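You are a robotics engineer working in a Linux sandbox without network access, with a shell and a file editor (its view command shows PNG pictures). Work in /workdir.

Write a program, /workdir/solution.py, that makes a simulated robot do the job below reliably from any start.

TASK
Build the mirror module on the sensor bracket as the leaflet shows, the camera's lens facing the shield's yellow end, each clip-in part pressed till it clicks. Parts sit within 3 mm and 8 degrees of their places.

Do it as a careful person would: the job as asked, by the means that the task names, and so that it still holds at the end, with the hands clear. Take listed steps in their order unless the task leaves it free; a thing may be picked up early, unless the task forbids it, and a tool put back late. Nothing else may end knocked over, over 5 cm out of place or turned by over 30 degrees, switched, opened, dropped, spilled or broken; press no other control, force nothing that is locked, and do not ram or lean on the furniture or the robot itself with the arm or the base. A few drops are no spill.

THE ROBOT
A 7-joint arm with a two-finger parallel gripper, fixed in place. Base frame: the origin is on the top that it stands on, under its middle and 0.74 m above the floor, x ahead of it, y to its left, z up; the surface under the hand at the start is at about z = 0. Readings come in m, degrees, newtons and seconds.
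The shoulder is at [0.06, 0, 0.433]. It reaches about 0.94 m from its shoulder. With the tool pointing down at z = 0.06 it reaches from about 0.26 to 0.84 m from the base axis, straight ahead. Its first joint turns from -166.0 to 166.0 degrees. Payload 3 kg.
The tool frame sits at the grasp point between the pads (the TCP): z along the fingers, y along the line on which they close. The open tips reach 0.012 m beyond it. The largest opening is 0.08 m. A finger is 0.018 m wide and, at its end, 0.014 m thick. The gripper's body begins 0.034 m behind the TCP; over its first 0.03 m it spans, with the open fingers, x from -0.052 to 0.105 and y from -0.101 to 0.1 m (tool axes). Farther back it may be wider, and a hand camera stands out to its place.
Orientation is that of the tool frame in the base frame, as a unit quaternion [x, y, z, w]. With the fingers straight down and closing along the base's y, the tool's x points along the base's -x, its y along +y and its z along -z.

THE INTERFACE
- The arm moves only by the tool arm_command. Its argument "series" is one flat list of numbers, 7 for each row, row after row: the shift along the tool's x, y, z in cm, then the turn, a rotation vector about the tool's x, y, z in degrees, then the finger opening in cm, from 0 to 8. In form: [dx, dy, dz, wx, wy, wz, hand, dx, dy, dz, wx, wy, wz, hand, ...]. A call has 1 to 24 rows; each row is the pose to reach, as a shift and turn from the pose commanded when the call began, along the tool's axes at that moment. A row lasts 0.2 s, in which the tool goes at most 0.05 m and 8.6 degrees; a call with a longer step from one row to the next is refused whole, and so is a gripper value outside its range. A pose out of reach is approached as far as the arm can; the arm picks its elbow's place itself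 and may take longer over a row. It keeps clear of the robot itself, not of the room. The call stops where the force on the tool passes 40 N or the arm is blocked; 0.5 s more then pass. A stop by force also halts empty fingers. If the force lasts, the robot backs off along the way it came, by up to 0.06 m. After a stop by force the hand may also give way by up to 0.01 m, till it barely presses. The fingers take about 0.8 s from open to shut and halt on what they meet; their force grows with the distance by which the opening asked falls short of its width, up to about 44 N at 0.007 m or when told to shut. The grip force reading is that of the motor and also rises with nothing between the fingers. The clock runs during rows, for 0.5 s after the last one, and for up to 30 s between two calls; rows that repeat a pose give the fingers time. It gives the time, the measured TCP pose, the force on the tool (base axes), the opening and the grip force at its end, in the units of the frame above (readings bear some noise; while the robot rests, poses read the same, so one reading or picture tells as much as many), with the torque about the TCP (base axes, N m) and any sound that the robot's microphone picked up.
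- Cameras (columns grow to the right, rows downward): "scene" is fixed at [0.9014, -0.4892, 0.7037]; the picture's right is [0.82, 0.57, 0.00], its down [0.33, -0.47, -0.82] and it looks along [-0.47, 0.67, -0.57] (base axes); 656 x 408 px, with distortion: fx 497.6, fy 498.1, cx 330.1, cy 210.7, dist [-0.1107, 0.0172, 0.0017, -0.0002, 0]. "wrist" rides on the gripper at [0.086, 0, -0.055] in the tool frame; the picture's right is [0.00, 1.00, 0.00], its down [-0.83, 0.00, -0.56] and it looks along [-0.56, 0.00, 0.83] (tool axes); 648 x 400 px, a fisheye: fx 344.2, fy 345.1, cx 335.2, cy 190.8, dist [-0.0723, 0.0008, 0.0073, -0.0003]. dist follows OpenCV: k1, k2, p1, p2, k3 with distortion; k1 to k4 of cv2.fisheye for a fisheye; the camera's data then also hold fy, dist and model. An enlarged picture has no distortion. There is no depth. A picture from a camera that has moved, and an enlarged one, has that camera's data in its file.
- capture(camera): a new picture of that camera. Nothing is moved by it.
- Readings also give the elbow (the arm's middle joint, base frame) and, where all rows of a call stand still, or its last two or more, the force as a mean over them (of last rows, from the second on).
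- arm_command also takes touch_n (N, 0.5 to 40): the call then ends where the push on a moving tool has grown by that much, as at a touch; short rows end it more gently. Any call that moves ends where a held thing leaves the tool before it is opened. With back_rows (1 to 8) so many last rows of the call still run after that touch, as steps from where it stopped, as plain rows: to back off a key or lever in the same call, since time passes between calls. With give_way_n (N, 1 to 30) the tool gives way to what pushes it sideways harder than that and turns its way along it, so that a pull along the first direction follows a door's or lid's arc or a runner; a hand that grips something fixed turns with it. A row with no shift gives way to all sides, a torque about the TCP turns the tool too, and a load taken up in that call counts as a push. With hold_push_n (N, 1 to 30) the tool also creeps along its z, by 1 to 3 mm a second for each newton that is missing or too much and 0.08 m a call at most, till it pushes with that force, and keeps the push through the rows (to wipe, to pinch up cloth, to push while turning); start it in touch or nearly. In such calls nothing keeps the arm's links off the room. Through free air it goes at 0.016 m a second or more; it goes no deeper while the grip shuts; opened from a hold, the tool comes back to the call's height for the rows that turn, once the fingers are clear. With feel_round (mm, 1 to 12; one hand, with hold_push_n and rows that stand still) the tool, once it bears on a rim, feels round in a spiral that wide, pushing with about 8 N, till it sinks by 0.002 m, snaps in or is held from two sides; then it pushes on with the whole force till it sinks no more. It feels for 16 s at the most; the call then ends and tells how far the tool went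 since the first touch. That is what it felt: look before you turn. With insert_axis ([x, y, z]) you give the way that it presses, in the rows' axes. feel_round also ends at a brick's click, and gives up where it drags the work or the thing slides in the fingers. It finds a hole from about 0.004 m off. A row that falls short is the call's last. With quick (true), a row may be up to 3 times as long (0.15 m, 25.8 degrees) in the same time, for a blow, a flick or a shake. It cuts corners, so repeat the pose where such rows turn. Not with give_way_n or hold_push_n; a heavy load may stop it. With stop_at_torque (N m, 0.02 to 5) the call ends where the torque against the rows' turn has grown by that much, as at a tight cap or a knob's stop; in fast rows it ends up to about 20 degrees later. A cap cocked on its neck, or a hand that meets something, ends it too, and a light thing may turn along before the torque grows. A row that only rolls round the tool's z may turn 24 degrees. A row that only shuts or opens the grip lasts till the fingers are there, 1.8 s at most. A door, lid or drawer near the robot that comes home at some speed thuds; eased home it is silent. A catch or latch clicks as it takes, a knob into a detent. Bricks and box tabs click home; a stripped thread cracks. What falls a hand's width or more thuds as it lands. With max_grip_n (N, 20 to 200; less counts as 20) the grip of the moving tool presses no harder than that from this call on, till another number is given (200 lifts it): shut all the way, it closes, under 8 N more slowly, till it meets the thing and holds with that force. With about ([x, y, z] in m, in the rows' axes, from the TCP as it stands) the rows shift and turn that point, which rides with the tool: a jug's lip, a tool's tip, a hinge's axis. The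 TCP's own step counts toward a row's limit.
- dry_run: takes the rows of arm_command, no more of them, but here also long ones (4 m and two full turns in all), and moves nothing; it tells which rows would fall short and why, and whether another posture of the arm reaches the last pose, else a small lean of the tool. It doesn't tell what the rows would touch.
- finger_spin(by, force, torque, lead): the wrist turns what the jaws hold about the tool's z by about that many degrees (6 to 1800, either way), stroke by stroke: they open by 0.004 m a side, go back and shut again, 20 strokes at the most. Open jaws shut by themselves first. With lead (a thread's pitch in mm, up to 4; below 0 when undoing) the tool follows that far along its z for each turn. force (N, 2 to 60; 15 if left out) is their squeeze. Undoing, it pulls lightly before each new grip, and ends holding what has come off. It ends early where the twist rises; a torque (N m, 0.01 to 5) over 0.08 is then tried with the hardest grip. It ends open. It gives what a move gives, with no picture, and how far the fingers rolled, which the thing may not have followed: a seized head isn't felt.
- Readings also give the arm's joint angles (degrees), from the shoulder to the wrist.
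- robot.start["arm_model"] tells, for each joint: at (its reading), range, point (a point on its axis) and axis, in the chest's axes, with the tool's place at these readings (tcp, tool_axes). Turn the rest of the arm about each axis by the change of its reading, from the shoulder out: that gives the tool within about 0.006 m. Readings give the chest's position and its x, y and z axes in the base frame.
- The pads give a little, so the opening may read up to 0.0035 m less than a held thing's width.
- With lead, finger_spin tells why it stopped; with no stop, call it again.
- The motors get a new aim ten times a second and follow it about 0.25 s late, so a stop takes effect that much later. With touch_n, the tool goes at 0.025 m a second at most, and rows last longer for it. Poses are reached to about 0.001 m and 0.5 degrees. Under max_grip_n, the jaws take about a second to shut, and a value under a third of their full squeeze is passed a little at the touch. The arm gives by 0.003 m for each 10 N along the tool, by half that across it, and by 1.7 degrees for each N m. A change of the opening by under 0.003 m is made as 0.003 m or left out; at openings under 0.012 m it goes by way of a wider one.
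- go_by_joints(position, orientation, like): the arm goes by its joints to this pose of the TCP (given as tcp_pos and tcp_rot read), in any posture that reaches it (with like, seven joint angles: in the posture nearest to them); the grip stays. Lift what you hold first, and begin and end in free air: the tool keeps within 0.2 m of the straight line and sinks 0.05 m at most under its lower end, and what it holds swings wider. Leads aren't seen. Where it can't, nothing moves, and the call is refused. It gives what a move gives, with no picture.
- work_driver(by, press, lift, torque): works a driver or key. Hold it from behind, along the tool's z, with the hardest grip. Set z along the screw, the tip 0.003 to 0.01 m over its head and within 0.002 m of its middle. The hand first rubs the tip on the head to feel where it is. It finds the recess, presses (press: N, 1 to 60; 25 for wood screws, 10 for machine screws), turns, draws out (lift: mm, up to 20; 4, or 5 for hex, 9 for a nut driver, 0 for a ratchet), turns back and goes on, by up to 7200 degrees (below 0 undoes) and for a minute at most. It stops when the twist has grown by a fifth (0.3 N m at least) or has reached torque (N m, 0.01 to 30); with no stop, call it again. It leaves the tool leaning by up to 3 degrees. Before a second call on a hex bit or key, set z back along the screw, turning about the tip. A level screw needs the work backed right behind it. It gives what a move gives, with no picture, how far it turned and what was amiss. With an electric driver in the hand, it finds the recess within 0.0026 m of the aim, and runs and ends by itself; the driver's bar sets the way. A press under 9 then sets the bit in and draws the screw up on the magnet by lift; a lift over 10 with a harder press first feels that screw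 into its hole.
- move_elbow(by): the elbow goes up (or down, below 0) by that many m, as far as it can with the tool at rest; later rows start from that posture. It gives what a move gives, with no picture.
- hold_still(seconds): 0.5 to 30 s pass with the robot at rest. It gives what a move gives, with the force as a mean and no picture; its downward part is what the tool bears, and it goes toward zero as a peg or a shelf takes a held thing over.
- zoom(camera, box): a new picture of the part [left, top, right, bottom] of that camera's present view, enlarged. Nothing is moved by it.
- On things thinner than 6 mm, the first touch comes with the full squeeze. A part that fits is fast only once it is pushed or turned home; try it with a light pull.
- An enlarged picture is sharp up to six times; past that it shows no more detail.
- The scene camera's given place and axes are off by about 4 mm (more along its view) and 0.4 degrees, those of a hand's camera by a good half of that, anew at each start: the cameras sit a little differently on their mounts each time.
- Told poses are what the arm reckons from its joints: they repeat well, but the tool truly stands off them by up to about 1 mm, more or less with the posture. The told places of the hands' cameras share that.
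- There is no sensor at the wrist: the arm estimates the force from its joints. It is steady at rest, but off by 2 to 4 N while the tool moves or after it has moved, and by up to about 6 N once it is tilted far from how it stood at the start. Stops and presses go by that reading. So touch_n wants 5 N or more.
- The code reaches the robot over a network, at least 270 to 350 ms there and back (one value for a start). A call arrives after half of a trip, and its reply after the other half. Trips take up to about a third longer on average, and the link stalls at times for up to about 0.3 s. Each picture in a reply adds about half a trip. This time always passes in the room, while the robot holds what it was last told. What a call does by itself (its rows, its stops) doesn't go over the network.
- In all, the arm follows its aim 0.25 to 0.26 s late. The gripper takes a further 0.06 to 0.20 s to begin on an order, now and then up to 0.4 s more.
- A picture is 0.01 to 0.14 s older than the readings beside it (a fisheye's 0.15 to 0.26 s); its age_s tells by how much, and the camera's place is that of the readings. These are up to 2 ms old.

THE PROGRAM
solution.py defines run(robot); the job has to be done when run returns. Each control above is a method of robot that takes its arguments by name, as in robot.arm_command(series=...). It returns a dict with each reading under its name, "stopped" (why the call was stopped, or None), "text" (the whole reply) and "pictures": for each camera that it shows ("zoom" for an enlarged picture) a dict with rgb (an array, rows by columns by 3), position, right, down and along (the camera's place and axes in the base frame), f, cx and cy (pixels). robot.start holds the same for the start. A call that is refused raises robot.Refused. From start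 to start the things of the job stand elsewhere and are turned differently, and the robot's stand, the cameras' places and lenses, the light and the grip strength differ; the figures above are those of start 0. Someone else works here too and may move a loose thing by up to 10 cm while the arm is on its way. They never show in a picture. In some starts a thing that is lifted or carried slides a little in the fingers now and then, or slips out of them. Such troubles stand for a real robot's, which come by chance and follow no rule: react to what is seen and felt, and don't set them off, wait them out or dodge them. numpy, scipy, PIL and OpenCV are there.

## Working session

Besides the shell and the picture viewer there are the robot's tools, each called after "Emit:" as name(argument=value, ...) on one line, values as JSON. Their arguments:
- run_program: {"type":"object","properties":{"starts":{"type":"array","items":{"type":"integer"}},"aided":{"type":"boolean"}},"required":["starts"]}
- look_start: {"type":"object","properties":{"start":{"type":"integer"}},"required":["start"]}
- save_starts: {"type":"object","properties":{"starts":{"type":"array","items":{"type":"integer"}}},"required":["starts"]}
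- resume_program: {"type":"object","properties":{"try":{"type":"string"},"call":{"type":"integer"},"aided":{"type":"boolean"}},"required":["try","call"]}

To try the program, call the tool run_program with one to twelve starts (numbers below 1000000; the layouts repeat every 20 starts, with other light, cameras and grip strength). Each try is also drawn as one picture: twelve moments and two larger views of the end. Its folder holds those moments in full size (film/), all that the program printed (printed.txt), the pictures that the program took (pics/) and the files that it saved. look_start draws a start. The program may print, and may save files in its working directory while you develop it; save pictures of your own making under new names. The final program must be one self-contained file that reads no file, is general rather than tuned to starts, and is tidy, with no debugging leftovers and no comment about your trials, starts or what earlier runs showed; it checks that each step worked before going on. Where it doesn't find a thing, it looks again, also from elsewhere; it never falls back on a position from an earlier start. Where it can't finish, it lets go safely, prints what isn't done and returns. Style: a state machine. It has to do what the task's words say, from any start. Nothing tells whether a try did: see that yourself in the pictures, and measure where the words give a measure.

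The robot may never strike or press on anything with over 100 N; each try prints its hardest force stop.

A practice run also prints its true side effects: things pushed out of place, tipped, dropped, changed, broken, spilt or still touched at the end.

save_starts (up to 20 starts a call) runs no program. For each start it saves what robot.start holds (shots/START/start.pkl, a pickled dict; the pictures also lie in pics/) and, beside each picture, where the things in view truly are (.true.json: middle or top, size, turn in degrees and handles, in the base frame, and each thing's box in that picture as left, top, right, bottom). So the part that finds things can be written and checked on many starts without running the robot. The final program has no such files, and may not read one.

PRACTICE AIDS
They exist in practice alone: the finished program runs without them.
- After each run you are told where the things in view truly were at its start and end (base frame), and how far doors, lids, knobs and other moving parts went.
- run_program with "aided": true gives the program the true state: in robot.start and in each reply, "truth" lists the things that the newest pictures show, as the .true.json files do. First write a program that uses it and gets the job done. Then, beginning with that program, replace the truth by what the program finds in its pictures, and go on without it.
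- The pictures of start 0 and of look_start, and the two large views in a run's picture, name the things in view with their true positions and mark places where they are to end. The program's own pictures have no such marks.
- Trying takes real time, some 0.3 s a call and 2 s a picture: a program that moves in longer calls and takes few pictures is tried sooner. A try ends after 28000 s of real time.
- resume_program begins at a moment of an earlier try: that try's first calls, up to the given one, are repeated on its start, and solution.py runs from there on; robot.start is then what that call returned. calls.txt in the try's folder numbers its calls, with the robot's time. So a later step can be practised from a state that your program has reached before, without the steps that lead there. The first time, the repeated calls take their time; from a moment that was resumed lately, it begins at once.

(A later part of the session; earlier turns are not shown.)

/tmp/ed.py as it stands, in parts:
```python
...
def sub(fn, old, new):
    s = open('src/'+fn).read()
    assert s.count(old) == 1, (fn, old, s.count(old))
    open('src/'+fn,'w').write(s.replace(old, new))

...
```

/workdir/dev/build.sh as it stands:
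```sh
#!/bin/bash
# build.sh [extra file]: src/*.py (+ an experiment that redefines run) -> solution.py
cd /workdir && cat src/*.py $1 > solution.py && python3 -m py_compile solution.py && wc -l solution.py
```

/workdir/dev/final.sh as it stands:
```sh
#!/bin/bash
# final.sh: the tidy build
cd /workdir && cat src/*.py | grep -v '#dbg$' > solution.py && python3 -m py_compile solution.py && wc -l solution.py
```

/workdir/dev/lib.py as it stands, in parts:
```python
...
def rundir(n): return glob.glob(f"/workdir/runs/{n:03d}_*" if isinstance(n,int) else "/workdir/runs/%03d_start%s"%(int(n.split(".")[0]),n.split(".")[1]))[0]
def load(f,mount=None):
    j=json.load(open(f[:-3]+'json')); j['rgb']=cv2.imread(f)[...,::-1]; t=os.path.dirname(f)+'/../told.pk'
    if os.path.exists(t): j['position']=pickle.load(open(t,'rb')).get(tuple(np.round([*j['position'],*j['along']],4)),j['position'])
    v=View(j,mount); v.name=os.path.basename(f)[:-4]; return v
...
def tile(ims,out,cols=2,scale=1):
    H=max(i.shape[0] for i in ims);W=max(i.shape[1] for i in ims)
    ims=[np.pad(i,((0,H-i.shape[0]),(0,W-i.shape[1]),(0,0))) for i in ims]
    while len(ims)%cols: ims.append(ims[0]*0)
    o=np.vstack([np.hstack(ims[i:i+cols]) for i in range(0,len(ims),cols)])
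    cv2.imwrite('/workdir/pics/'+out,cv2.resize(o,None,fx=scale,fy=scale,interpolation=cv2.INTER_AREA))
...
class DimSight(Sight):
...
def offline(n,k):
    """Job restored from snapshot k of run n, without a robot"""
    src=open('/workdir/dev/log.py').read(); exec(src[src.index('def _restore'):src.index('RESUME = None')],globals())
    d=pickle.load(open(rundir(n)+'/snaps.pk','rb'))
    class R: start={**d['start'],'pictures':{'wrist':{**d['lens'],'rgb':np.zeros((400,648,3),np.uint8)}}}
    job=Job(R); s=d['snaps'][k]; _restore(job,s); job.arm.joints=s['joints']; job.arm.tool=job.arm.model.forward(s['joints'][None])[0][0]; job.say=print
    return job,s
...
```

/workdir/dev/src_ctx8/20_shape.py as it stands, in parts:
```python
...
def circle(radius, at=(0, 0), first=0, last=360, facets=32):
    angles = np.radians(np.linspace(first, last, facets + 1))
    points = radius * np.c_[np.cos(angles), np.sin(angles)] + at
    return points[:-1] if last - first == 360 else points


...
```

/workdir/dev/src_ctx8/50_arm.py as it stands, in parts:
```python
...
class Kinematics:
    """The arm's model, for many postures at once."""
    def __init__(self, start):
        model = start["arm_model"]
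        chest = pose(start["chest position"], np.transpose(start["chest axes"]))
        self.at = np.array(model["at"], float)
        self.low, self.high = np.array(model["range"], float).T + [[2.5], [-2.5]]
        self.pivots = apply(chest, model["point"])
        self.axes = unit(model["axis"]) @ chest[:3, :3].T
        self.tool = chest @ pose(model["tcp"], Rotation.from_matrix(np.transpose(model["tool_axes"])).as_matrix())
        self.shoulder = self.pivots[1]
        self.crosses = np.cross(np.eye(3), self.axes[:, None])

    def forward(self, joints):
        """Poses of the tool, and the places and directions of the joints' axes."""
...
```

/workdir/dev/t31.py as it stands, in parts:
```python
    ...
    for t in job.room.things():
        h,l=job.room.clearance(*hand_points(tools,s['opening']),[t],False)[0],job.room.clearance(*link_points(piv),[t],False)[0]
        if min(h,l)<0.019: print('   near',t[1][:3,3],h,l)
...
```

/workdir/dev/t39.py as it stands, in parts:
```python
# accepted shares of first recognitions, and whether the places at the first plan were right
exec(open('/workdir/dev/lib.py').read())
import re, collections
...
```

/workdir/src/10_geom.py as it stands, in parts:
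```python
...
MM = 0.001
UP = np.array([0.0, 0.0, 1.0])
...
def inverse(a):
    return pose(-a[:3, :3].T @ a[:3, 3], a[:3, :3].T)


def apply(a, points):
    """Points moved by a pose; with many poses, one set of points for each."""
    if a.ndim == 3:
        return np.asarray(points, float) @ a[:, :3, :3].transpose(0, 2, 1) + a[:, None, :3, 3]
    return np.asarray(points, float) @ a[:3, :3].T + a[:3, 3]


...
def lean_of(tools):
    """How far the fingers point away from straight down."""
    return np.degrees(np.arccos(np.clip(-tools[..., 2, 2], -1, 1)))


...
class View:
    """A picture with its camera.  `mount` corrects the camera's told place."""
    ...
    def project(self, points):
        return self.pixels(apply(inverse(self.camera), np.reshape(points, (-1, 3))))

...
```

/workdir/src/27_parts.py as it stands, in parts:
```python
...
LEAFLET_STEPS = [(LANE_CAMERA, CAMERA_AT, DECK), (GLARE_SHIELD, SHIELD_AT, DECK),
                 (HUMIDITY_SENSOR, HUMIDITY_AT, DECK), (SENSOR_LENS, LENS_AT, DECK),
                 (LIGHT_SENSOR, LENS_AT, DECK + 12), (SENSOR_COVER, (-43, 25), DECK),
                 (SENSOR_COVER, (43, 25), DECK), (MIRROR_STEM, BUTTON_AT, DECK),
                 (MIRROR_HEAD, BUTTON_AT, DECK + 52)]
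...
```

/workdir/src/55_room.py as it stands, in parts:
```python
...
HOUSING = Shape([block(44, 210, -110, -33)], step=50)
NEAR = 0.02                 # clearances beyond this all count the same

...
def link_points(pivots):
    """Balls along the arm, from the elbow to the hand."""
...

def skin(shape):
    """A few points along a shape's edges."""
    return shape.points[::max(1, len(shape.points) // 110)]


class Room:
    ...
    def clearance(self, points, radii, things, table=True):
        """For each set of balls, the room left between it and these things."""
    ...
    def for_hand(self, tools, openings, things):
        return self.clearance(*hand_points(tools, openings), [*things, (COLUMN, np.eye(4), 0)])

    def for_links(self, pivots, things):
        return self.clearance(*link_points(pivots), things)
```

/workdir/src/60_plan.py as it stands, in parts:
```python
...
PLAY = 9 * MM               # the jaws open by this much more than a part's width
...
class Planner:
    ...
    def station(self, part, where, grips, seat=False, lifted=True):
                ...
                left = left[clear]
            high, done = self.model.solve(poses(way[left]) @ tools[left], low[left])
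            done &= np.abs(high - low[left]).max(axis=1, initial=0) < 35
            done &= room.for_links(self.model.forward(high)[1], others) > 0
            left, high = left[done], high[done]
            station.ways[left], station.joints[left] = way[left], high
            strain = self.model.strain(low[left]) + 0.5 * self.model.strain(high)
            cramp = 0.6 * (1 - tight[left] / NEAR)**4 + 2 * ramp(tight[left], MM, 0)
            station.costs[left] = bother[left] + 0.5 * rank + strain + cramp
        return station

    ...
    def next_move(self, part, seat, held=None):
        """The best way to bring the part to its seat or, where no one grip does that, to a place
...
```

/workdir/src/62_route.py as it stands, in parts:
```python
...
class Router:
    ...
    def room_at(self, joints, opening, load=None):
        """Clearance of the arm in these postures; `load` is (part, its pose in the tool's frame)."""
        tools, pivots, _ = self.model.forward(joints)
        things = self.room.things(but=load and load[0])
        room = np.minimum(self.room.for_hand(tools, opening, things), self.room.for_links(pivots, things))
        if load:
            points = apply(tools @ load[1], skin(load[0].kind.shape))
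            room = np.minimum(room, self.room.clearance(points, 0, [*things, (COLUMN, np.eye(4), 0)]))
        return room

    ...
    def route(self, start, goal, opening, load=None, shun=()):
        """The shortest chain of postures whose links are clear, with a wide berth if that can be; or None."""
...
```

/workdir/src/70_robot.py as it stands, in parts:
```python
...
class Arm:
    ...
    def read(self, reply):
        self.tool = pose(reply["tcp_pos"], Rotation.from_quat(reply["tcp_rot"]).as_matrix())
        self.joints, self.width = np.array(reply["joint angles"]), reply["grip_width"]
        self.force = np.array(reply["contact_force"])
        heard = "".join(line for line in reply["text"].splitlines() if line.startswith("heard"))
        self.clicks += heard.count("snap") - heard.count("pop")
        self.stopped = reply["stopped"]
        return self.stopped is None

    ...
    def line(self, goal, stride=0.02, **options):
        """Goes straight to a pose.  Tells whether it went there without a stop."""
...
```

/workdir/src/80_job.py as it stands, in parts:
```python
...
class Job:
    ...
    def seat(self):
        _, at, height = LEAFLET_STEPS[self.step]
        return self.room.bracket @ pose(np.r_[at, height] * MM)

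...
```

```bash
cd /workdir; export OMP_NUM_THREADS=1; cat > dev/t40.py <<'EOF'
exec(open('/workdir/dev/lib.py').read())
ims=[]
for st in map(int,sys.argv[1:]):
    S=pickle.load(open(f'shots/{st}/start.pkl','rb')); K=Kinematics(S); v=View(S['pictures']['scene'])
    T,P,A=K.forward(np.array(S['joint angles'])[None])
    try: pts,rad=link_points(P,A)
    except TypeError: pts,rad=link_points(P)
    im=cv2.resize(v.rgb[...,::-1],None,fx=2,fy=2,interpolation=cv2.INTER_CUBIC)
    for p,r in zip(pts[0],rad):
        u=v.project(p)[0]*2; z=apply(inverse(v.camera),p)[2]
        if z>0.1: cv2.circle(im,(int(u[0]),int(u[1])),int(2*v.focal[0]*r/z),(0,0,255),1)
    a,b=(v.project(P[0,5]+k*A[0,5])[0]*2 for k in (0,0.13)); cv2.arrowedLine(im,tuple(a.astype(int)),tuple(b.astype(int)),(255,0,0),2)
    cv2.putText(im,str(st),(10,30),0,1,(0,255,255),2); ims.append(im); print(st,v.project(P[0,5]).round(),v.camera[:3,3])
tile(ims,'links.png',2,0.6)
print(S['arm_model'])
EOF
python3 dev/t40.py 0 1 2 3 4 5 6 7 8 9 10 11 12 13 14 15 16 17 18 19
```

```text
0 [[306.  -8.]] [ 0.901 -0.489  0.704]
1 [[308. -15.]] [ 0.631 -0.858  0.855]
2 [[187. -26.]] [ 0.193 -0.721  0.916]
3 [[244.  72.]] [ 1.257 -0.03   1.242]
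4 [[175.  68.]] [ 0.432 -1.013  0.766]
5 [[290.  64.]] [ 1.172 -0.585  0.954]
6 [[349.  28.]] [ 1.213 -0.016  0.813]
7 [[371.  64.]] [ 0.975 -0.222  0.857]
8 [[139.  43.]] [ 0.998 -0.138  0.786]
9 [[169.  85.]] [ 1.415 -0.466  0.833]
10 [[307.  34.]] [1.216 0.246 0.706]
11 [[264. 136.]] [ 1.392 -0.792  1.397]
12 [[285. -42.]] [-0.184 -0.991  0.765]
13 [[496.  19.]] [0.718 0.914 0.795]
14 [[221.   1.]] [-0.405 -1.078  0.701]
15 [[243.  33.]] [1.113 0.035 0.841]
16 [[269. 122.]] [-0.487  1.727  1.478]
17 [[516.  56.]] [0.739 0.971 1.217]
18 [[265. -38.]] [ 0.599 -0.983  0.849]
19 [[183.   8.]] [ 1.22  -0.002  0.684]
{'at': [22.22, -12.5, -39.18, 149.18, -11.94, 41.11, -7.22], 'range': [[-164.0, 164.0], [-99.0, 99.0], [-164.0, 164.0], [6.0, 174.0], [-164.0, 164.0], [-33.0, 179.0], [-209.0, 119.0]], 'point': [[0.06, 0.0, 0.0], [0.06, 0.0, 0.0], [-0.0033, -0.0259, 0.3085], [0.0742, -0.0505, 0.3224], [0.3832, -0.1069, 0.0866], [0.3832, -0.1069, 0.0866], [0.4707, -0.118, -0.0203]], 'axis': [[0.0, 0.0, 1.0], [-0.3782, 0.9257, 0.0], [-0.2003, -0.0818, 0.9763], [0.2779, 0.9508, 0.1367], [0.6534, -0.0827, -0.7525], [0.1261, 0.992, 0.0004], [0.0015, 0.0002, -1.0]], 'slides': [False, False, False, False, False, False, False], 'tcp': [0.4708, -0.1179, -0.1203], 'tool_axes': [[-1.0, 0.0004, -0.0015], [0.0004, 1.0, 0.0002], [0.0015, 0.0002, -1.0]]}
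```

```bash
cd /workdir; export OMP_NUM_THREADS=1; sed -i 's/ims.append(im); print/c=np.clip(v.project(P[0,5])[0]*2+[-300,-200],0,[700,300]).astype(int); ims.append(im[c[1]:c[1]+500,c[0]:c[0]+600]); print/; s/tile(ims,.links.png.,2,0.6)/tile(ims,"links.png",3,0.75)/; /^print(S/d' dev/t40.py; python3 dev/t40.py 3 4 5 7 9 11 16 17 8 >/dev/null
```

```text
(no output)
```

View /workdir/pics/links.png

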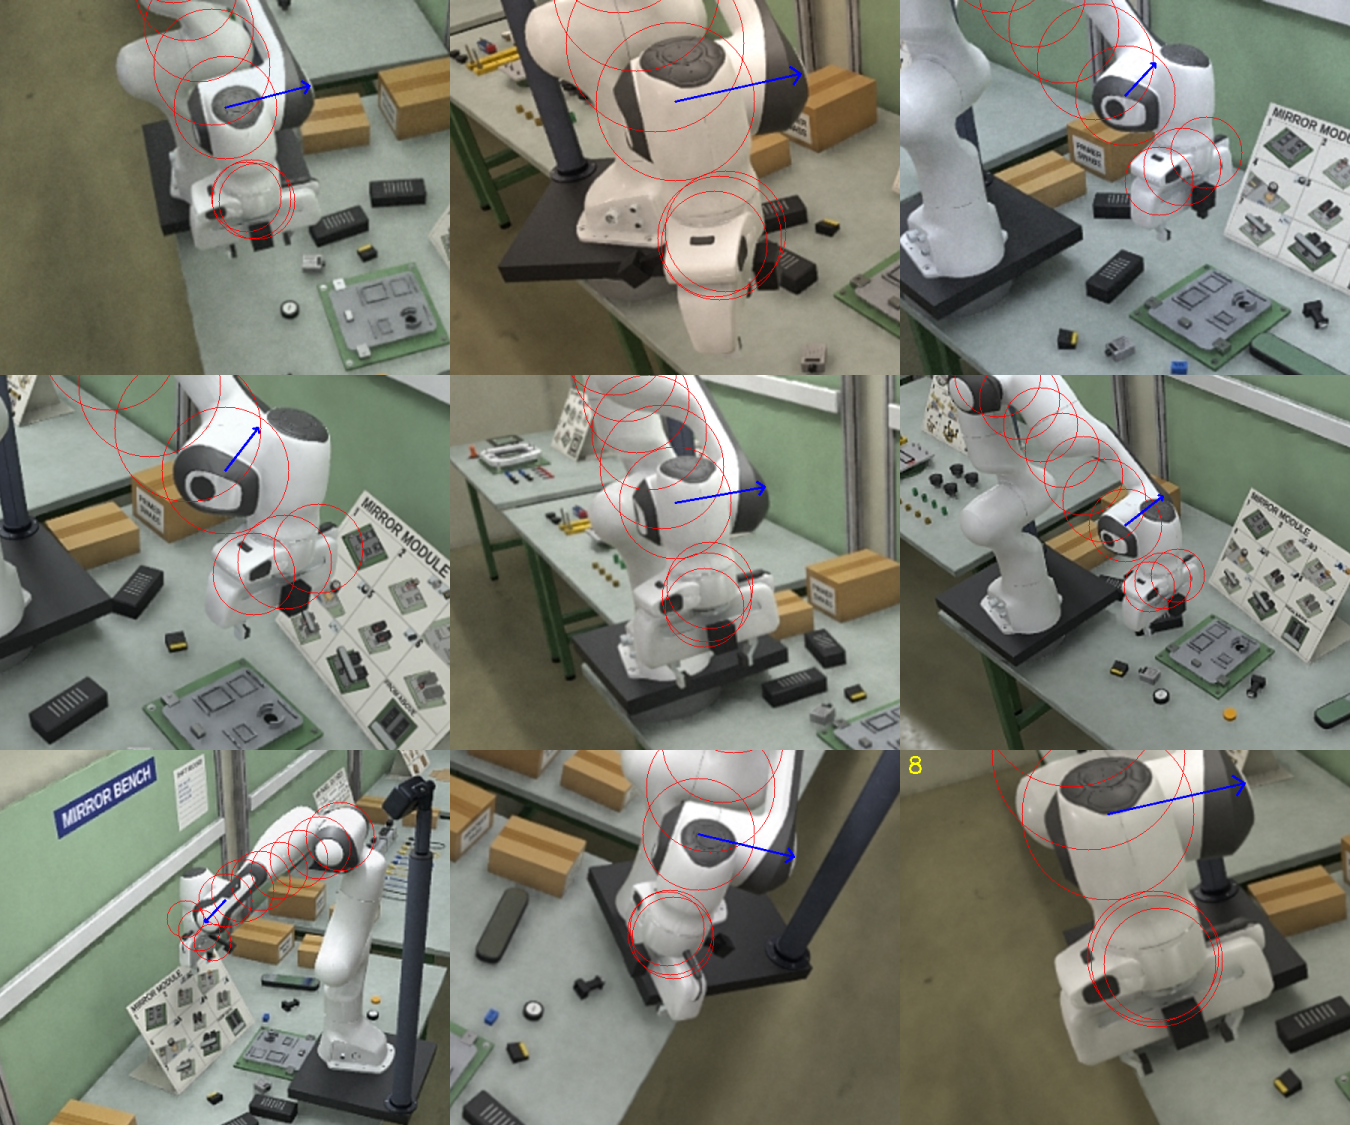

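```bash
cd /workdir; export OMP_NUM_THREADS=1; grep -n "link_points\|for_links" src/*.py; cat > dev/t41.py <<'EOF'
# plan every "choose" snapshot's first move for some runs, and its routes
exec(open('/workdir/dev/lib.py').read())
import time
out={}
for n in sys.argv[2:]:
    d=pickle.load(open(rundir(n)+'/snaps.pk','rb')); line=[]
    for k,s in enumerate(d['snaps']):
        if s['tag']!='choose': continue
        job,s=offline(n,k); R=job.router; job.room.floor=1.5*MM; kind=LEAFLET_STEPS[job.step][0]
        loose=[p for p in job.parts if p.kind is kind and not p.seated]
        if any(p.fallen for p in loose): continue
        m=None
        for plan in (lambda p: job.planner.next_move(p,job.seat()), job.planner.drag_move):
            for part in loose:
                m=m or plan(part)
                if m: break
            if m: break
        if m is None: line.append(f'{job.step}:NONE'); continue
        ok=R.route(s['joints'],m.pick.joints,m.span+PLAY) is not None and (not m.width or R.route(m.pick.joints,m.put.joints,m.width,(part,inverse(m.pick.tool)@m.pick.where)) is not None)
        line.append(f"{job.step}:{'d' if not m.width else '' if m.put.seat else 'r'}{m.cost:.1f}/{lean_of(m.pick.tool):.0f}{'' if ok else '!!'}")
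    print(n,' '.join(line),file=open(sys.argv[1],'a'))
EOF
rm -f /tmp/before*.txt; A="36.80 36.81 36.82 36.83 36.84 36.85 36.86 36.87 36.88 36.89"; B="35.70 35.71 35.72 35.73 36.74 35.75 35.76 35.77 35.78 35.79"; time (python3 dev/t41.py /tmp/before1.txt $A & python3 dev/t41.py /tmp/before2.txt $B; wait); cat /tmp/before?.txt
```

```text
src/55_room.py:35:def link_points(pivots):
src/55_room.py:91:    def for_links(self, pivots, things):
src/55_room.py:92:        return self.clearance(*link_points(pivots), things)
src/60_plan.py:75:        index = index[room.for_links(self.model.forward(low[index])[1], others) > 0]
src/60_plan.py:89:            done &= room.for_links(self.model.forward(high)[1], others) > 0
src/60_plan.py:236:                done &= self.room.for_links(self.model.forward(joints)[1], others) > 0
src/62_route.py:20:        room = np.minimum(self.room.for_hand(tools, opening, things), self.room.for_links(pivots, things))
36.80 0:1.4/0 0:1.6/0 1:r6.4/30 1:0.7/0 2:0.9/0 3:1.5/0 4:0.7/0 5:0.2/6 5:0.6/12 6:d0.0/0 6:0.0/0 7:r10.9/3 7:r5.8/33 7:0.0/0 8:0.2/0
36.81 0:2.6/12 1:0.7/0 2:0.9/0 2:0.9/0 3:1.5/0 4:0.7/0 5:3.6/24 6:0.7/6 7:r9.2/3 7:r5.8/51 7:0.0/0 8:0.2/0
36.82 0:1.2/0 1:1.2/0 2:1.2/0 3:1.7/6 4:0.7/0 5:3.8/30 6:0.3/0 7:r6.3/33 7:0.1/0 8:0.5/6
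36.83 0:1.7/6 1:0.7/0 2:4.4/24 3:1.5/0 4:0.8/0 5:0.0/0 6:2.1/24 7:r9.2/3 7:r5.8/51 7:0.0/0 8:0.2/0
36.84 0:0.6/0 1:2.2/12 2:0.9/0 3:1.5/0 4:0.7/0 5:2.7/24 6:2.2/18 7:r11.2/7 7:r5.8/51 7:0.0/0 8:0.5/6
36.85 0:1.4/6 1:2.5/12 2:0.9/0 3:1.5/0 4:0.7/0 5:0.0/0 6:r4.8/30 6:r4.9/12 6:0.0/0 7:r5.8/33 7:0.0/0 8:0.2/0
36.86 0:2.3/12 0:4.0/24 1:0.7/0 2:0.9/0 3:2.2/12 4:0.7/0 5:r6.0/48 5:0.0/0 6:0.0/0 7:r5.9/33 7:0.0/0 8:d0.6/24 8:0.2/0
36.87 0:1.9/12 1:0.7/0 2:0.9/0 2:0.9/0 3:1.5/0 4:0.9/6 5:3.2/24 6:0.5/6 7:r5.8/33 7:0.0/0 8:0.2/0
36.88 0:1.2/0 1:2.6/12 2:0.9/0 3:1.5/0 4:0.7/0 5:0.0/0 5:0.0/0 6:r5.0/18 6:0.0/0 7:r6.2/27 7:0.0/0 8:0.2/0
36.89 0:1.0/0 0:1.8/6 1:0.7/0 2:0.9/0 3:1.5/0 4:1.6/12 5:0.0/0 5:0.0/0 6:d1.4/32 6:0.1/0 6:0.1/0 7:r9.2/3 7:r5.8/51 7:0.0/0 8:1.0/12
35.70 0:1.5/6 1:1.4/0 2:0.9/0 3:1.5/0 4:0.7/0 5:4.0/30 6:d0.6/16 6:0.4/0 6:d0.5/16 6:d0.1/0 6:0.3/0 7:r12.5/30 7:r5.8/51 7:0.0/0 8:0.2/0 8:0.2/0 8:0.2/0 8:0.2/0
35.71 0:0.7/0 1:3.9/18 1:4.2/24 2:0.9/0 3:1.5/0 4:0.7/0 5:r6.4/24 5:0.0/0 6:0.2/6 7:r5.8/33 7:0.0/0 8:r5.1/30 8:0.2/0
35.72 0:1.5/0 1:2.0/12 2:0.9/0 3:1.5/0 4:0.7/0 5:2.2/24 6:0.2/0 7:r5.8/33 7:0.0/0 8:1.9/18
35.73 0:0.6/0 1:0.7/0 2:0.9/0 3:2.7/12 4:r9.3/54 4:0.7/0 5:0.1/0 6:r4.8/30 6:0.0/0 7:r5.8/33 7:0.0/0 8:0.2/0
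36.74 0:0.9/0 1:0.7/0 2:0.9/0 3:1.5/0 4:0.7/0 5:0.2/0 6:0.5/6 7:r9.4/9 7:r5.8/33 7:0.0/0 8:1.7/18
35.75 0:0.7/0 1:0.7/0 2:3.2/12 3:1.5/0 4:2.0/12 5:0.0/0 6:d0.6/24 6:0.0/0 7:NONE 7:d2.1/46 7:r6.4/51 7:0.0/0 8:0.3/0 8:0.2/0
35.76 0:r15.9/12 0:r10.1/42 0:3.9/24 1:1.8/0 2:5.2/18 3:2.6/6 4:1.9/6 5:4.3/30 6:1.3/12 7:r14.1/33 7:8.2/42 8:r24.6/0 8:21.4/42
35.77 0:0.6/0 1:0.7/0 2:0.9/0 3:1.5/0 4:0.9/0 5:0.0/0 6:d1.4/32 6:0.0/0 7:r10.7/33 7:r5.8/51 7:0.0/0 8:0.7/6
35.78 0:4.2/18 1:2.7/12 2:1.1/0 3:1.7/6 4:0.7/0 5:3.5/24 6:0.1/0 7:r6.2/27 7:0.0/0 8:r6.9/24 8:0.2/0
35.79 0:0.6/0 1:0.7/0 2:0.9/0 3:1.5/0 4:3.1/24 5:1.3/12 6:0.4/6 7:r5.9/33 7:0.0/0 8:0.2/0
real	2m2.259s
user	3m48.855s
sys	0m3.748s
```

```bash
cd /workdir; export OMP_NUM_THREADS=1; cp -r src dev/src_ctx8b; cat > /tmp/ed8.py <<'EOF'
exec(open('/tmp/ed.py').read().split("sub('10_geom.py'")[0])
s=open('src/55_room.py').read()
a=s.index('def link_points'); b=s.index('def skin')
s=s[:a]+'''def link_points(tools, pivots, axes):
    """Balls along the arm, from the elbow to the hand, and their radii."""
    forearm = pivots[:, 5, None] + FOREARM[:, :2] @ axes[:, 4:6]
    neck = apply(tools, NECK[:, :1] * UP)
    between = (pivots[:, 5, None] + neck[:, -1:]) / 2
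    radii = np.r_[FOREARM[:, 2], NECK[:, 1], 0.058, 0.11]
    return np.concatenate([forearm, neck, between, pivots[:, 3, None]], axis=1), radii


'''+s[b:]
open('src/55_room.py','w').write(s)
sub('55_room.py','''NEAR = 0.02 ''','''FOREARM = MM * np.array([                   # balls: along the fifth and sixth joints' axes, and radius
    (-350, 0, 66), (-300, 0, 64), (-250, 8, 64), (-200, 28, 60), (-150, 58, 48), (-100, 76, 46),
    (-50, 80, 52), (0, 76, 62), (0, 35, 60), (0, -5, 60)])
NECK = MM * np.array([(-115, 50), (-150, 52), (-185, 54), (-220, 58)])      # balls: along the tool's z, and radius
NEAR = 0.02 ''')
sub('55_room.py','''    def for_links(self, pivots, things):
        return self.clearance(*link_points(pivots), things)
''','''    def for_links(self, frames, things):
        return self.clearance(*link_points(*frames), things)
''')
sub('60_plan.py','''        index = index[room.for_links(self.model.forward(low[index])[1], others) > 0]
''','''        elbow_room = np.zeros(len(tools))
        elbow_room[index] = room.for_links(self.model.forward(low[index]), others)
        index = index[elbow_room[index] > 0]
''')
sub('60_plan.py','''self.model.forward(high)[1], others) > 0''','''self.model.forward(high), others) > 0''')
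sub('60_plan.py','''self.model.forward(joints)[1], others) > 0''','''self.model.forward(joints), others) > 0''')
sub('60_plan.py','''            station.costs[left] = bother[left] + 0.5 * rank + strain + cramp
''','''            station.costs[left] = bother[left] + 0.5 * rank + strain + cramp + (1 - elbow_room[left] / NEAR)**2
''')
sub('62_route.py','''        tools, pivots, _ = self.model.forward(joints)
        things = self.room.things(but=load and load[0])
        room = np.minimum(self.room.for_hand(tools, opening, things), self.room.for_links(pivots, things))
        if load:
            points = apply(tools @ load[1], skin(load[0].kind.shape))
''','''        frames, things = self.model.forward(joints), self.room.things(but=load and load[0])
        room = np.minimum(self.room.for_hand(frames[0], opening, things), self.room.for_links(frames, things))
        if load:
            points = apply(frames[0] @ load[1], skin(load[0].kind.shape))
''')
EOF
python3 /tmp/ed8.py; sed -i 's/    try: pts,rad=link_points(P,A)/    pts,rad=link_points(T,P,A)/; /except TypeError/d' dev/t40.py; sed -i 's/tools,piv,_=job.arm.model.forward(s\[.joints.\]\[None\])/piv=job.arm.model.forward(s["joints"][None]); tools=piv[0]/; s/link_points(piv)/link_points(*piv)/' dev/t31.py; python3 dev/t40.py 3 4 5 7 9 11 16 17 8 >/dev/null
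```

```text
(no output)
```

View /workdir/pics/links.png

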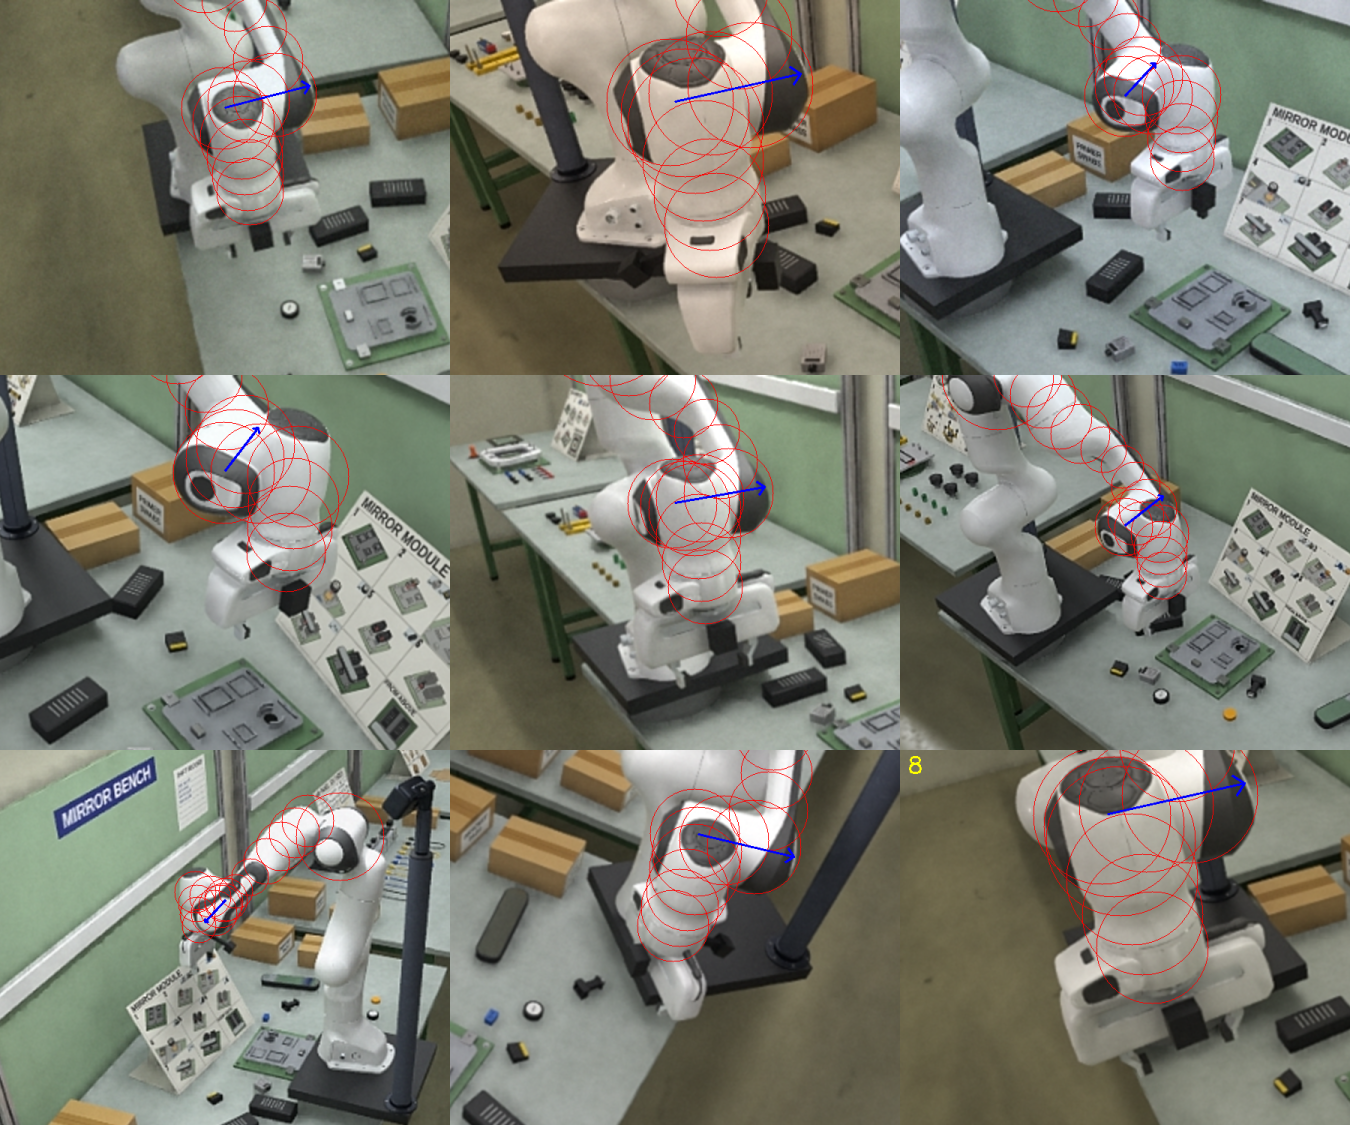

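```bash
cd /workdir; export OMP_NUM_THREADS=1; sed -i 's/(-150, 52), (-185, 54), (-220, 58)\])/(-155, 52), (-195, 54), (-235, 58)])/' src/55_room.py; rm -f /tmp/after*.txt; A="36.80 36.81 36.82 36.83 36.84 36.85 36.86 36.87 36.88 36.89"; B="35.70 35.71 35.72 35.73 36.74 35.75 35.76 35.77 35.78 35.79"; time (python3 dev/t41.py /tmp/after1.txt $A & python3 dev/t41.py /tmp/after2.txt $B; wait); cat /tmp/before?.txt > /tmp/b.txt; cat /tmp/after?.txt > /tmp/a.txt; python3 - <<'EOF'
for b,a in zip(open('/tmp/b.txt'),open('/tmp/a.txt')):
    b,a=b.split(),a.split(); print(b[0],[f'{x}->{y}' for x,y in zip(b,a) if x!=y])
EOF
```

```text
36.80 ['1:r6.4/30->1:r6.3/24', '5:0.2/6->5:0.2/0', '5:0.6/12->5:0.2/0']
36.81 []
36.82 ['2:1.2/0->2:d0.7/24', '5:3.8/30->5:r4.4/36']
36.83 ['0:1.7/6->0:1.8/6', '6:2.1/24->6:0.7/12']
36.84 []
36.85 ['1:2.5/12->1:2.8/12']
36.86 ['0:4.0/24->0:4.4/24', '5:r6.0/48->5:r5.5/48']
36.87 ['4:0.9/6->4:0.7/0', '5:3.2/24->5:3.7/24']
36.88 ['1:2.6/12->1:3.9/0', '7:r6.2/27->7:r5.8/33']
36.89 ['0:1.8/6->0:1.8/0', '6:d1.4/32->6:d0.8/24']
35.70 []
35.71 ['1:3.9/18->1:4.0/18', '1:4.2/24->1:4.0/18']
35.72 ['5:2.2/24->5:1.8/18']
35.73 []
36.74 []
35.75 ['2:3.2/12->2:3.0/6', '3:1.5/0->3:1.7/0', '7:d2.1/46->7:d2.5/46', '7:r6.4/51->7:r5.8/51']
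35.76 ['0:r15.9/12->0:r7.8/18', '0:r10.1/42->0:r10.7/30', '0:3.9/24->0:5.0/30', '5:4.3/30->5:3.3/30', '7:r14.1/33->7:r14.4/33', '7:8.2/42->7:9.1/42', '8:r24.6/0->8:r24.7/0', '8:21.4/42->8:21.9/42']
35.77 ['7:r10.7/33->7:r10.4/27']
35.78 ['3:1.7/6->3:1.5/0', '8:r6.9/24->8:r7.2/18']
35.79 ['5:1.3/12->5:1.4/12']
real	2m13.814s
user	4m9.060s
sys	0m4.552s
```

```bash
cd /workdir; dev/final.sh; python3 dev/lint.py; dev/build.sh dev/log.py
```

```text
2405 solution.py
2523 solution.py
```

Emit:
run_program(starts=[82,90,91,92,93,94,95,96,97,98,99])

```text
start 82: the program ran to its end; ended at 812 s after 390 calls; force stops 0; side effects: none; picture: runs/037_start82/film.png
truly, at the start (base frame, m): sensor lens middle [0.643, -0.516, 0.006], turned 90.0 degrees; glare shield middle [0.309, -0.169, 0.011], turned 13.0 degrees; lane camera middle [0.339, 0.099, 0.011], turned 9.0 degrees; light sensor middle [0.659, -0.139, 0.008], turned -48.0 degrees; humidity sensor middle [0.782, -0.104, 0.009], turned 46.0 degrees; sensor cover middle [0.225, 0.014, 0.018], turned -56.0 degrees; sensor cover middle [0.226, 0.267, 0.018], turned -66.0 degrees; mirror stem middle [0.582, -0.204, 0.012], turned -83.0 degrees; mirror head middle [0.598, -0.399, 0.013], turned 53.0 degrees; leaflet middle [0.638, 0.172, 0.133], turned -63.0 degrees
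truly, at the end (base frame, m): sensor cover middle [0.422, 0.002, 0.04], turned 135.0 degrees; sensor cover middle [0.483, -0.059, 0.04], turned 135.0 degrees; mirror stem middle [0.384, -0.097, 0.053], turned -45.0 degrees; mirror head middle [0.384, -0.097, 0.088], turned 135.0 degrees; leaflet middle [0.638, 0.172, 0.133], turned -63.0 degrees
The mirror module is built.
step 9

start 90: the program ran to its end; ended at 629 s after 301 calls; force stops 0; side effects: none; picture: runs/037_start90/film.png
truly, at the start (base frame, m): sensor lens middle [0.287, 0.308, 0.006], turned -138.0 degrees; glare shield middle [0.266, 0.198, 0.011], turned 15.0 degrees; lane camera middle [0.381, 0.059, 0.011], turned 123.0 degrees; light sensor middle [0.526, 0.065, 0.008], turned -86.0 degrees; humidity sensor middle [0.634, 0.378, 0.009], turned -49.0 degrees; sensor cover middle [0.244, 0.076, 0.018], turned 33.0 degrees; sensor cover middle [0.028, 0.32, 0.018], turned 14.0 degrees; mirror stem middle [0.876, 0.171, 0.012], turned 175.0 degrees; mirror head middle [0.706, 0.171, 0.013], turned -53.0 degrees; leaflet middle [0.552, 0.584, 0.133], turned 12.0 degrees
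truly, at the end (base frame, m): sensor cover middle [0.397, 0.3, 0.04], turned 180.0 degrees; sensor cover middle [0.483, 0.3, 0.04], turned 0.0 degrees; mirror stem middle [0.44, 0.203, 0.053], turned -180.0 degrees; mirror head middle [0.44, 0.203, 0.087], turned 0.0 degrees; leaflet middle [0.552, 0.584, 0.133], turned 12.0 degrees
The mirror module is built.
step 9

start 91: the program ran to its end; ended at 641 s after 318 calls; force stops 0; side effects: none; picture: runs/037_start91/film.png
truly, at the start (base frame, m): sensor lens middle [0.605, 0.143, 0.006], turned 42.0 degrees; glare shield middle [0.297, 0.07, 0.011], turned 16.0 degrees; lane camera middle [0.367, 0.105, 0.011], turned 104.0 degrees; light sensor middle [0.442, 0.074, 0.008], turned 116.0 degrees; humidity sensor middle [0.691, -0.005, 0.009], turned -77.0 degrees; sensor cover middle [0.244, 0.26, 0.018], turned 149.0 degrees; sensor cover middle [0.066, 0.28, 0.018], turned -67.0 degrees; mirror stem middle [0.597, 0.245, 0.012], turned 18.0 degrees; mirror head middle [0.813, 0.357, 0.013], turned 72.0 degrees; leaflet middle [0.453, 0.539, 0.133], turned -11.0 degrees
truly, at the end (base frame, m): sensor cover middle [0.483, 0.3, 0.04], turned 180.0 degrees; sensor cover middle [0.397, 0.3, 0.04], turned 0.0 degrees; mirror stem middle [0.44, 0.203, 0.053], turned 0.0 degrees; mirror head middle [0.44, 0.203, 0.087], turned 180.0 degrees; leaflet middle [0.453, 0.539, 0.133], turned -11.0 degrees
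The mirror module is built.
step 9

start 92: the program ran to its end; ended at 567 s after 277 calls; force stops 0; side effects: none; picture: runs/037_start92/film.png
truly, at the start (base frame, m): sensor lens middle [0.102, -0.518, 0.006], turned 125.0 degrees; glare shield middle [0.294, -0.271, 0.011], turned 69.0 degrees; lane camera middle [0.189, -0.304, 0.011], turned -114.0 degrees; light sensor middle [0.037, -0.528, 0.008], turned -98.0 degrees; humidity sensor middle [0.086, -0.631, 0.009], turned -166.0 degrees; sensor cover middle [0.187, -0.181, 0.018], turned 28.0 degrees; sensor cover middle [0.066, -0.318, 0.018], turned -22.0 degrees; mirror stem middle [0.216, -0.718, 0.012], turned -116.0 degrees; mirror head middle [0.363, -0.606, 0.013], turned 3.0 degrees; leaflet middle [0.513, -0.335, 0.133], turned -86.0 degrees; lens tissue carton middle [0.33, 0.14, 0.033], turned -94.0 degrees; primer swab carton middle [0.58, 0.14, 0.055], turned -88.0 degrees
truly, at the end (base frame, m): sensor cover middle [0.3, -0.397, 0.04], turned -90.0 degrees; sensor cover middle [0.3, -0.483, 0.04], turned 90.0 degrees; mirror head middle [0.203, -0.44, 0.087], turned -90.0 degrees; leaflet middle [0.513, -0.335, 0.133], turned -86.0 degrees
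The mirror module is built.
step 9

start 93: the program ran to its end; ended at 1140 s after 565 calls; force stops 0; side effects: none; picture: runs/037_start93/film.png
truly, at the start (base frame, m): sensor lens middle [0.296, -0.019, 0.006], turned 170.0 degrees; glare shield middle [0.548, 0.359, 0.011], turned -113.0 degrees; lane camera middle [0.607, 0.275, 0.011], turned 115.0 degrees; light sensor middle [0.167, 0.1, 0.008], turned -151.0 degrees; humidity sensor middle [0.42, 0.012, 0.009], turned 78.0 degrees; sensor cover middle [0.693, 0.315, 0.018], turned -140.0 degrees; sensor cover middle [0.785, 0.397, 0.018], turned -10.0 degrees; mirror stem middle [0.324, 0.076, 0.012], turned 47.0 degrees; mirror head middle [0.364, -0.159, 0.013], turned 170.0 degrees
truly, at the end (base frame, m): sensor lens middle [0.524, 0.067, 0.028], turned -143.0 degrees; glare shield middle [0.589, 0.122, 0.033], turned -135.0 degrees; lane camera middle [0.552, 0.16, 0.033], turned -135.0 degrees; light sensor middle [0.112, 0.106, 0.008], turned -160.0 degrees; humidity sensor middle [0.484, 0.106, 0.031], turned 45.0 degrees; sensor cover middle [0.693, 0.315, 0.018], turned -140.0 degrees; sensor cover middle [0.785, 0.397, 0.018], turned -10.0 degrees; mirror stem middle [0.324, 0.076, 0.012], turned 47.0 degrees; mirror head middle [0.364, -0.159, 0.013], turned 170.0 degrees; leaflet middle [0.762, 0.007, 0.133], turned -124.0 degrees
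Not fitted: light sensor, sensor cover, sensor cover, mirror stem, mirror head (too many tries to examine a part).
step 4

start 94: the program ran to its end; ended at 765 s after 368 calls; force stops 0; side effects: none; picture: runs/037_start94/film.png
truly, at the start (base frame, m): sensor lens middle [0.146, -0.471, 0.006], turned 10.0 degrees; glare shield middle [0.336, -0.26, 0.011], turned -146.0 degrees; lane camera middle [0.045, -0.304, 0.011], turned -13.0 degrees; light sensor middle [0.081, -0.475, 0.008], turned -136.0 degrees; humidity sensor middle [0.137, -0.596, 0.009], turned -93.0 degrees; sensor cover middle [0.215, -0.235, 0.018], turned -105.0 degrees; sensor cover middle [0.385, -0.041, 0.018], turned 150.0 degrees; mirror stem middle [0.362, -0.609, 0.012], turned 178.0 degrees; mirror head middle [0.32, -0.769, 0.013], turned -99.0 degrees
truly, at the end (base frame, m): sensor cover middle [0.3, -0.397, 0.04], turned -90.0 degrees; sensor cover middle [0.3, -0.483, 0.04], turned 90.0 degrees; mirror head middle [0.203, -0.44, 0.087], turned 90.0 degrees; leaflet middle [0.542, -0.558, 0.133], turned -84.0 degrees
The mirror module is built.
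step 9

start 95: the program ran to its end; ended at 691 s after 321 calls; force stops 0; side effects: none; picture: runs/037_start95/film.png
truly, at the start (base frame, m): sensor lens middle [0.025, -0.393, 0.006], turned 136.0 degrees; glare shield middle [0.645, -0.342, 0.011], turned -11.0 degrees; lane camera middle [0.612, -0.158, 0.011], turned -166.0 degrees; light sensor middle [0.282, -0.069, 0.008], turned -87.0 degrees; humidity sensor middle [0.295, -0.009, 0.009], turned 107.0 degrees; sensor cover middle [0.699, -0.211, 0.018], turned -4.0 degrees; sensor cover middle [0.838, -0.279, 0.018], turned 170.0 degrees; mirror stem middle [-0.042, -0.168, 0.012], turned 77.0 degrees; mirror head middle [0.21, -0.295, 0.013], turned -38.0 degrees; leaflet middle [0.436, -0.523, 0.133], turned -180.0 degrees
truly, at the end (base frame, m): sensor cover middle [0.503, -0.3, 0.04], turned 0.0 degrees; sensor cover middle [0.417, -0.3, 0.04], turned 180.0 degrees; mirror stem middle [0.46, -0.203, 0.053], turned 0.0 degrees; mirror head middle [0.46, -0.203, 0.087], turned 0.0 degrees; leaflet middle [0.436, -0.523, 0.133], turned -180.0 degrees
The mirror module is built.
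step 9

start 96: the program ran to its end; ended at 1188 s after 534 calls; force stops 0; side effects: none; picture: runs/037_start96/film.png
truly, at the start (base frame, m): sensor lens middle [0.078, -0.428, 0.006], turned -49.0 degrees; glare shield middle [0.371, 0.227, 0.011], turned 62.0 degrees; lane camera middle [0.259, 0.132, 0.011], turned 69.0 degrees; light sensor middle [0.061, -0.336, 0.008], turned -164.0 degrees; humidity sensor middle [0.391, -0.2, 0.009], turned 97.0 degrees; sensor cover middle [0.19, 0.219, 0.018], turned -89.0 degrees; sensor cover middle [0.256, 0.341, 0.018], turned -33.0 degrees; mirror stem middle [0.338, -0.299, 0.012], turned -32.0 degrees; mirror head middle [0.393, -0.423, 0.013], turned 8.0 degrees; leaflet middle [0.545, 0.024, 0.133], turned -98.0 degrees; cotton glove carton middle [0.33, -0.62, 0.038], turned -85.0 degrees
truly, at the end (base frame, m): sensor cover middle [0.3, 0.003, 0.04], turned -90.0 degrees; sensor cover middle [0.3, -0.083, 0.04], turned -90.0 degrees; mirror stem middle [0.203, -0.04, 0.053], turned -90.0 degrees; mirror head middle [0.203, -0.04, 0.087], turned 90.0 degrees; leaflet middle [0.545, 0.024, 0.133], turned -98.0 degrees
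The mirror module is built.
step 9

start 97: the program ran to its end; ended at 718 s after 346 calls; force stops 1, the hardest at 40 N; side effects: none; picture: runs/037_start97/film.png
truly, at the start (base frame, m): sensor lens middle [0.504, 0.024, 0.006], turned 7.0 degrees; glare shield middle [0.396, 0.229, 0.011], turned -83.0 degrees; lane camera middle [0.65, 0.447, 0.011], turned -126.0 degrees; light sensor middle [0.339, 0.142, 0.008], turned -127.0 degrees; humidity sensor middle [0.424, 0.14, 0.009], turned -134.0 degrees; sensor cover middle [0.474, 0.377, 0.018], turned 32.0 degrees; sensor cover middle [0.758, 0.485, 0.018], turned -150.0 degrees; mirror stem middle [0.208, 0.107, 0.012], turned -76.0 degrees; mirror head middle [0.34, -0.083, 0.013], turned -125.0 degrees; cotton glove carton middle [0.219, -0.248, 0.038], turned -130.0 degrees; bracket pad carton middle [0.396, -0.424, 0.045], turned -138.0 degrees
truly, at the end (base frame, m): sensor cover middle [0.639, 0.214, 0.04], turned -135.0 degrees; sensor cover middle [0.578, 0.153, 0.04], turned -135.0 degrees; mirror head middle [0.54, 0.252, 0.087], turned -135.0 degrees; leaflet middle [0.889, 0.096, 0.133], turned -148.0 degrees
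The mirror module is built.
step 9

start 98: the program ran to its end; ended at 612 s after 304 calls; force stops 0; side effects: none; picture: runs/037_start98/film.png
truly, at the start (base frame, m): sensor lens middle [0.418, -0.323, 0.006], turned 100.0 degrees; glare shield middle [0.282, -0.078, 0.011], turned 103.0 degrees; lane camera middle [0.236, 0.202, 0.011], turned -89.0 degrees; light sensor middle [0.651, -0.236, 0.008], turned -140.0 degrees; humidity sensor middle [0.708, -0.415, 0.009], turned 60.0 degrees; sensor cover middle [0.318, -0.243, 0.018], turned -125.0 degrees; sensor cover middle [0.266, 0.062, 0.018], turned -163.0 degrees; mirror stem middle [0.718, -0.18, 0.012], turned 24.0 degrees; mirror head middle [0.819, -0.34, 0.013], turned 96.0 degrees; leaflet middle [0.638, 0.123, 0.133], turned -50.0 degrees
truly, at the end (base frame, m): sensor cover middle [0.554, -0.129, 0.04], turned 135.0 degrees; sensor cover middle [0.493, -0.069, 0.04], turned -45.0 degrees; mirror stem middle [0.455, -0.168, 0.053], turned 135.0 degrees; mirror head middle [0.455, -0.168, 0.087], turned -45.0 degrees; leaflet middle [0.638, 0.123, 0.133], turned -50.0 degrees
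The mirror module is built.
step 9

start 99: the program ran to its end; ended at 555 s after 278 calls; force stops 0; side effects: none; picture: runs/037_start99/film.png
truly, at the start (base frame, m): sensor lens middle [0.625, 0.297, 0.006], turned -127.0 degrees; glare shield middle [0.382, 0.115, 0.011], turned -54.0 degrees; lane camera middle [0.482, 0.091, 0.011], turned -74.0 degrees; light sensor middle [0.873, 0.129, 0.008], turned 42.0 degrees; humidity sensor middle [0.631, 0.362, 0.009], turned -108.0 degrees; sensor cover middle [0.232, 0.171, 0.018], turned -38.0 degrees; sensor cover middle [0.136, 0.327, 0.018], turned -108.0 degrees; mirror stem middle [0.706, 0.142, 0.012], turned -144.0 degrees; mirror head middle [0.779, 0.253, 0.013], turned 12.0 degrees; leaflet middle [0.368, 0.564, 0.133], turned 14.0 degrees
truly, at the end (base frame, m): sensor cover middle [0.397, 0.3, 0.04], turned 0.0 degrees; sensor cover middle [0.483, 0.3, 0.04], turned 180.0 degrees; mirror head middle [0.44, 0.203, 0.087], turned 0.0 degrees; leaflet middle [0.368, 0.564, 0.133], turned 14.0 degrees
The mirror module is built.
step 9
```

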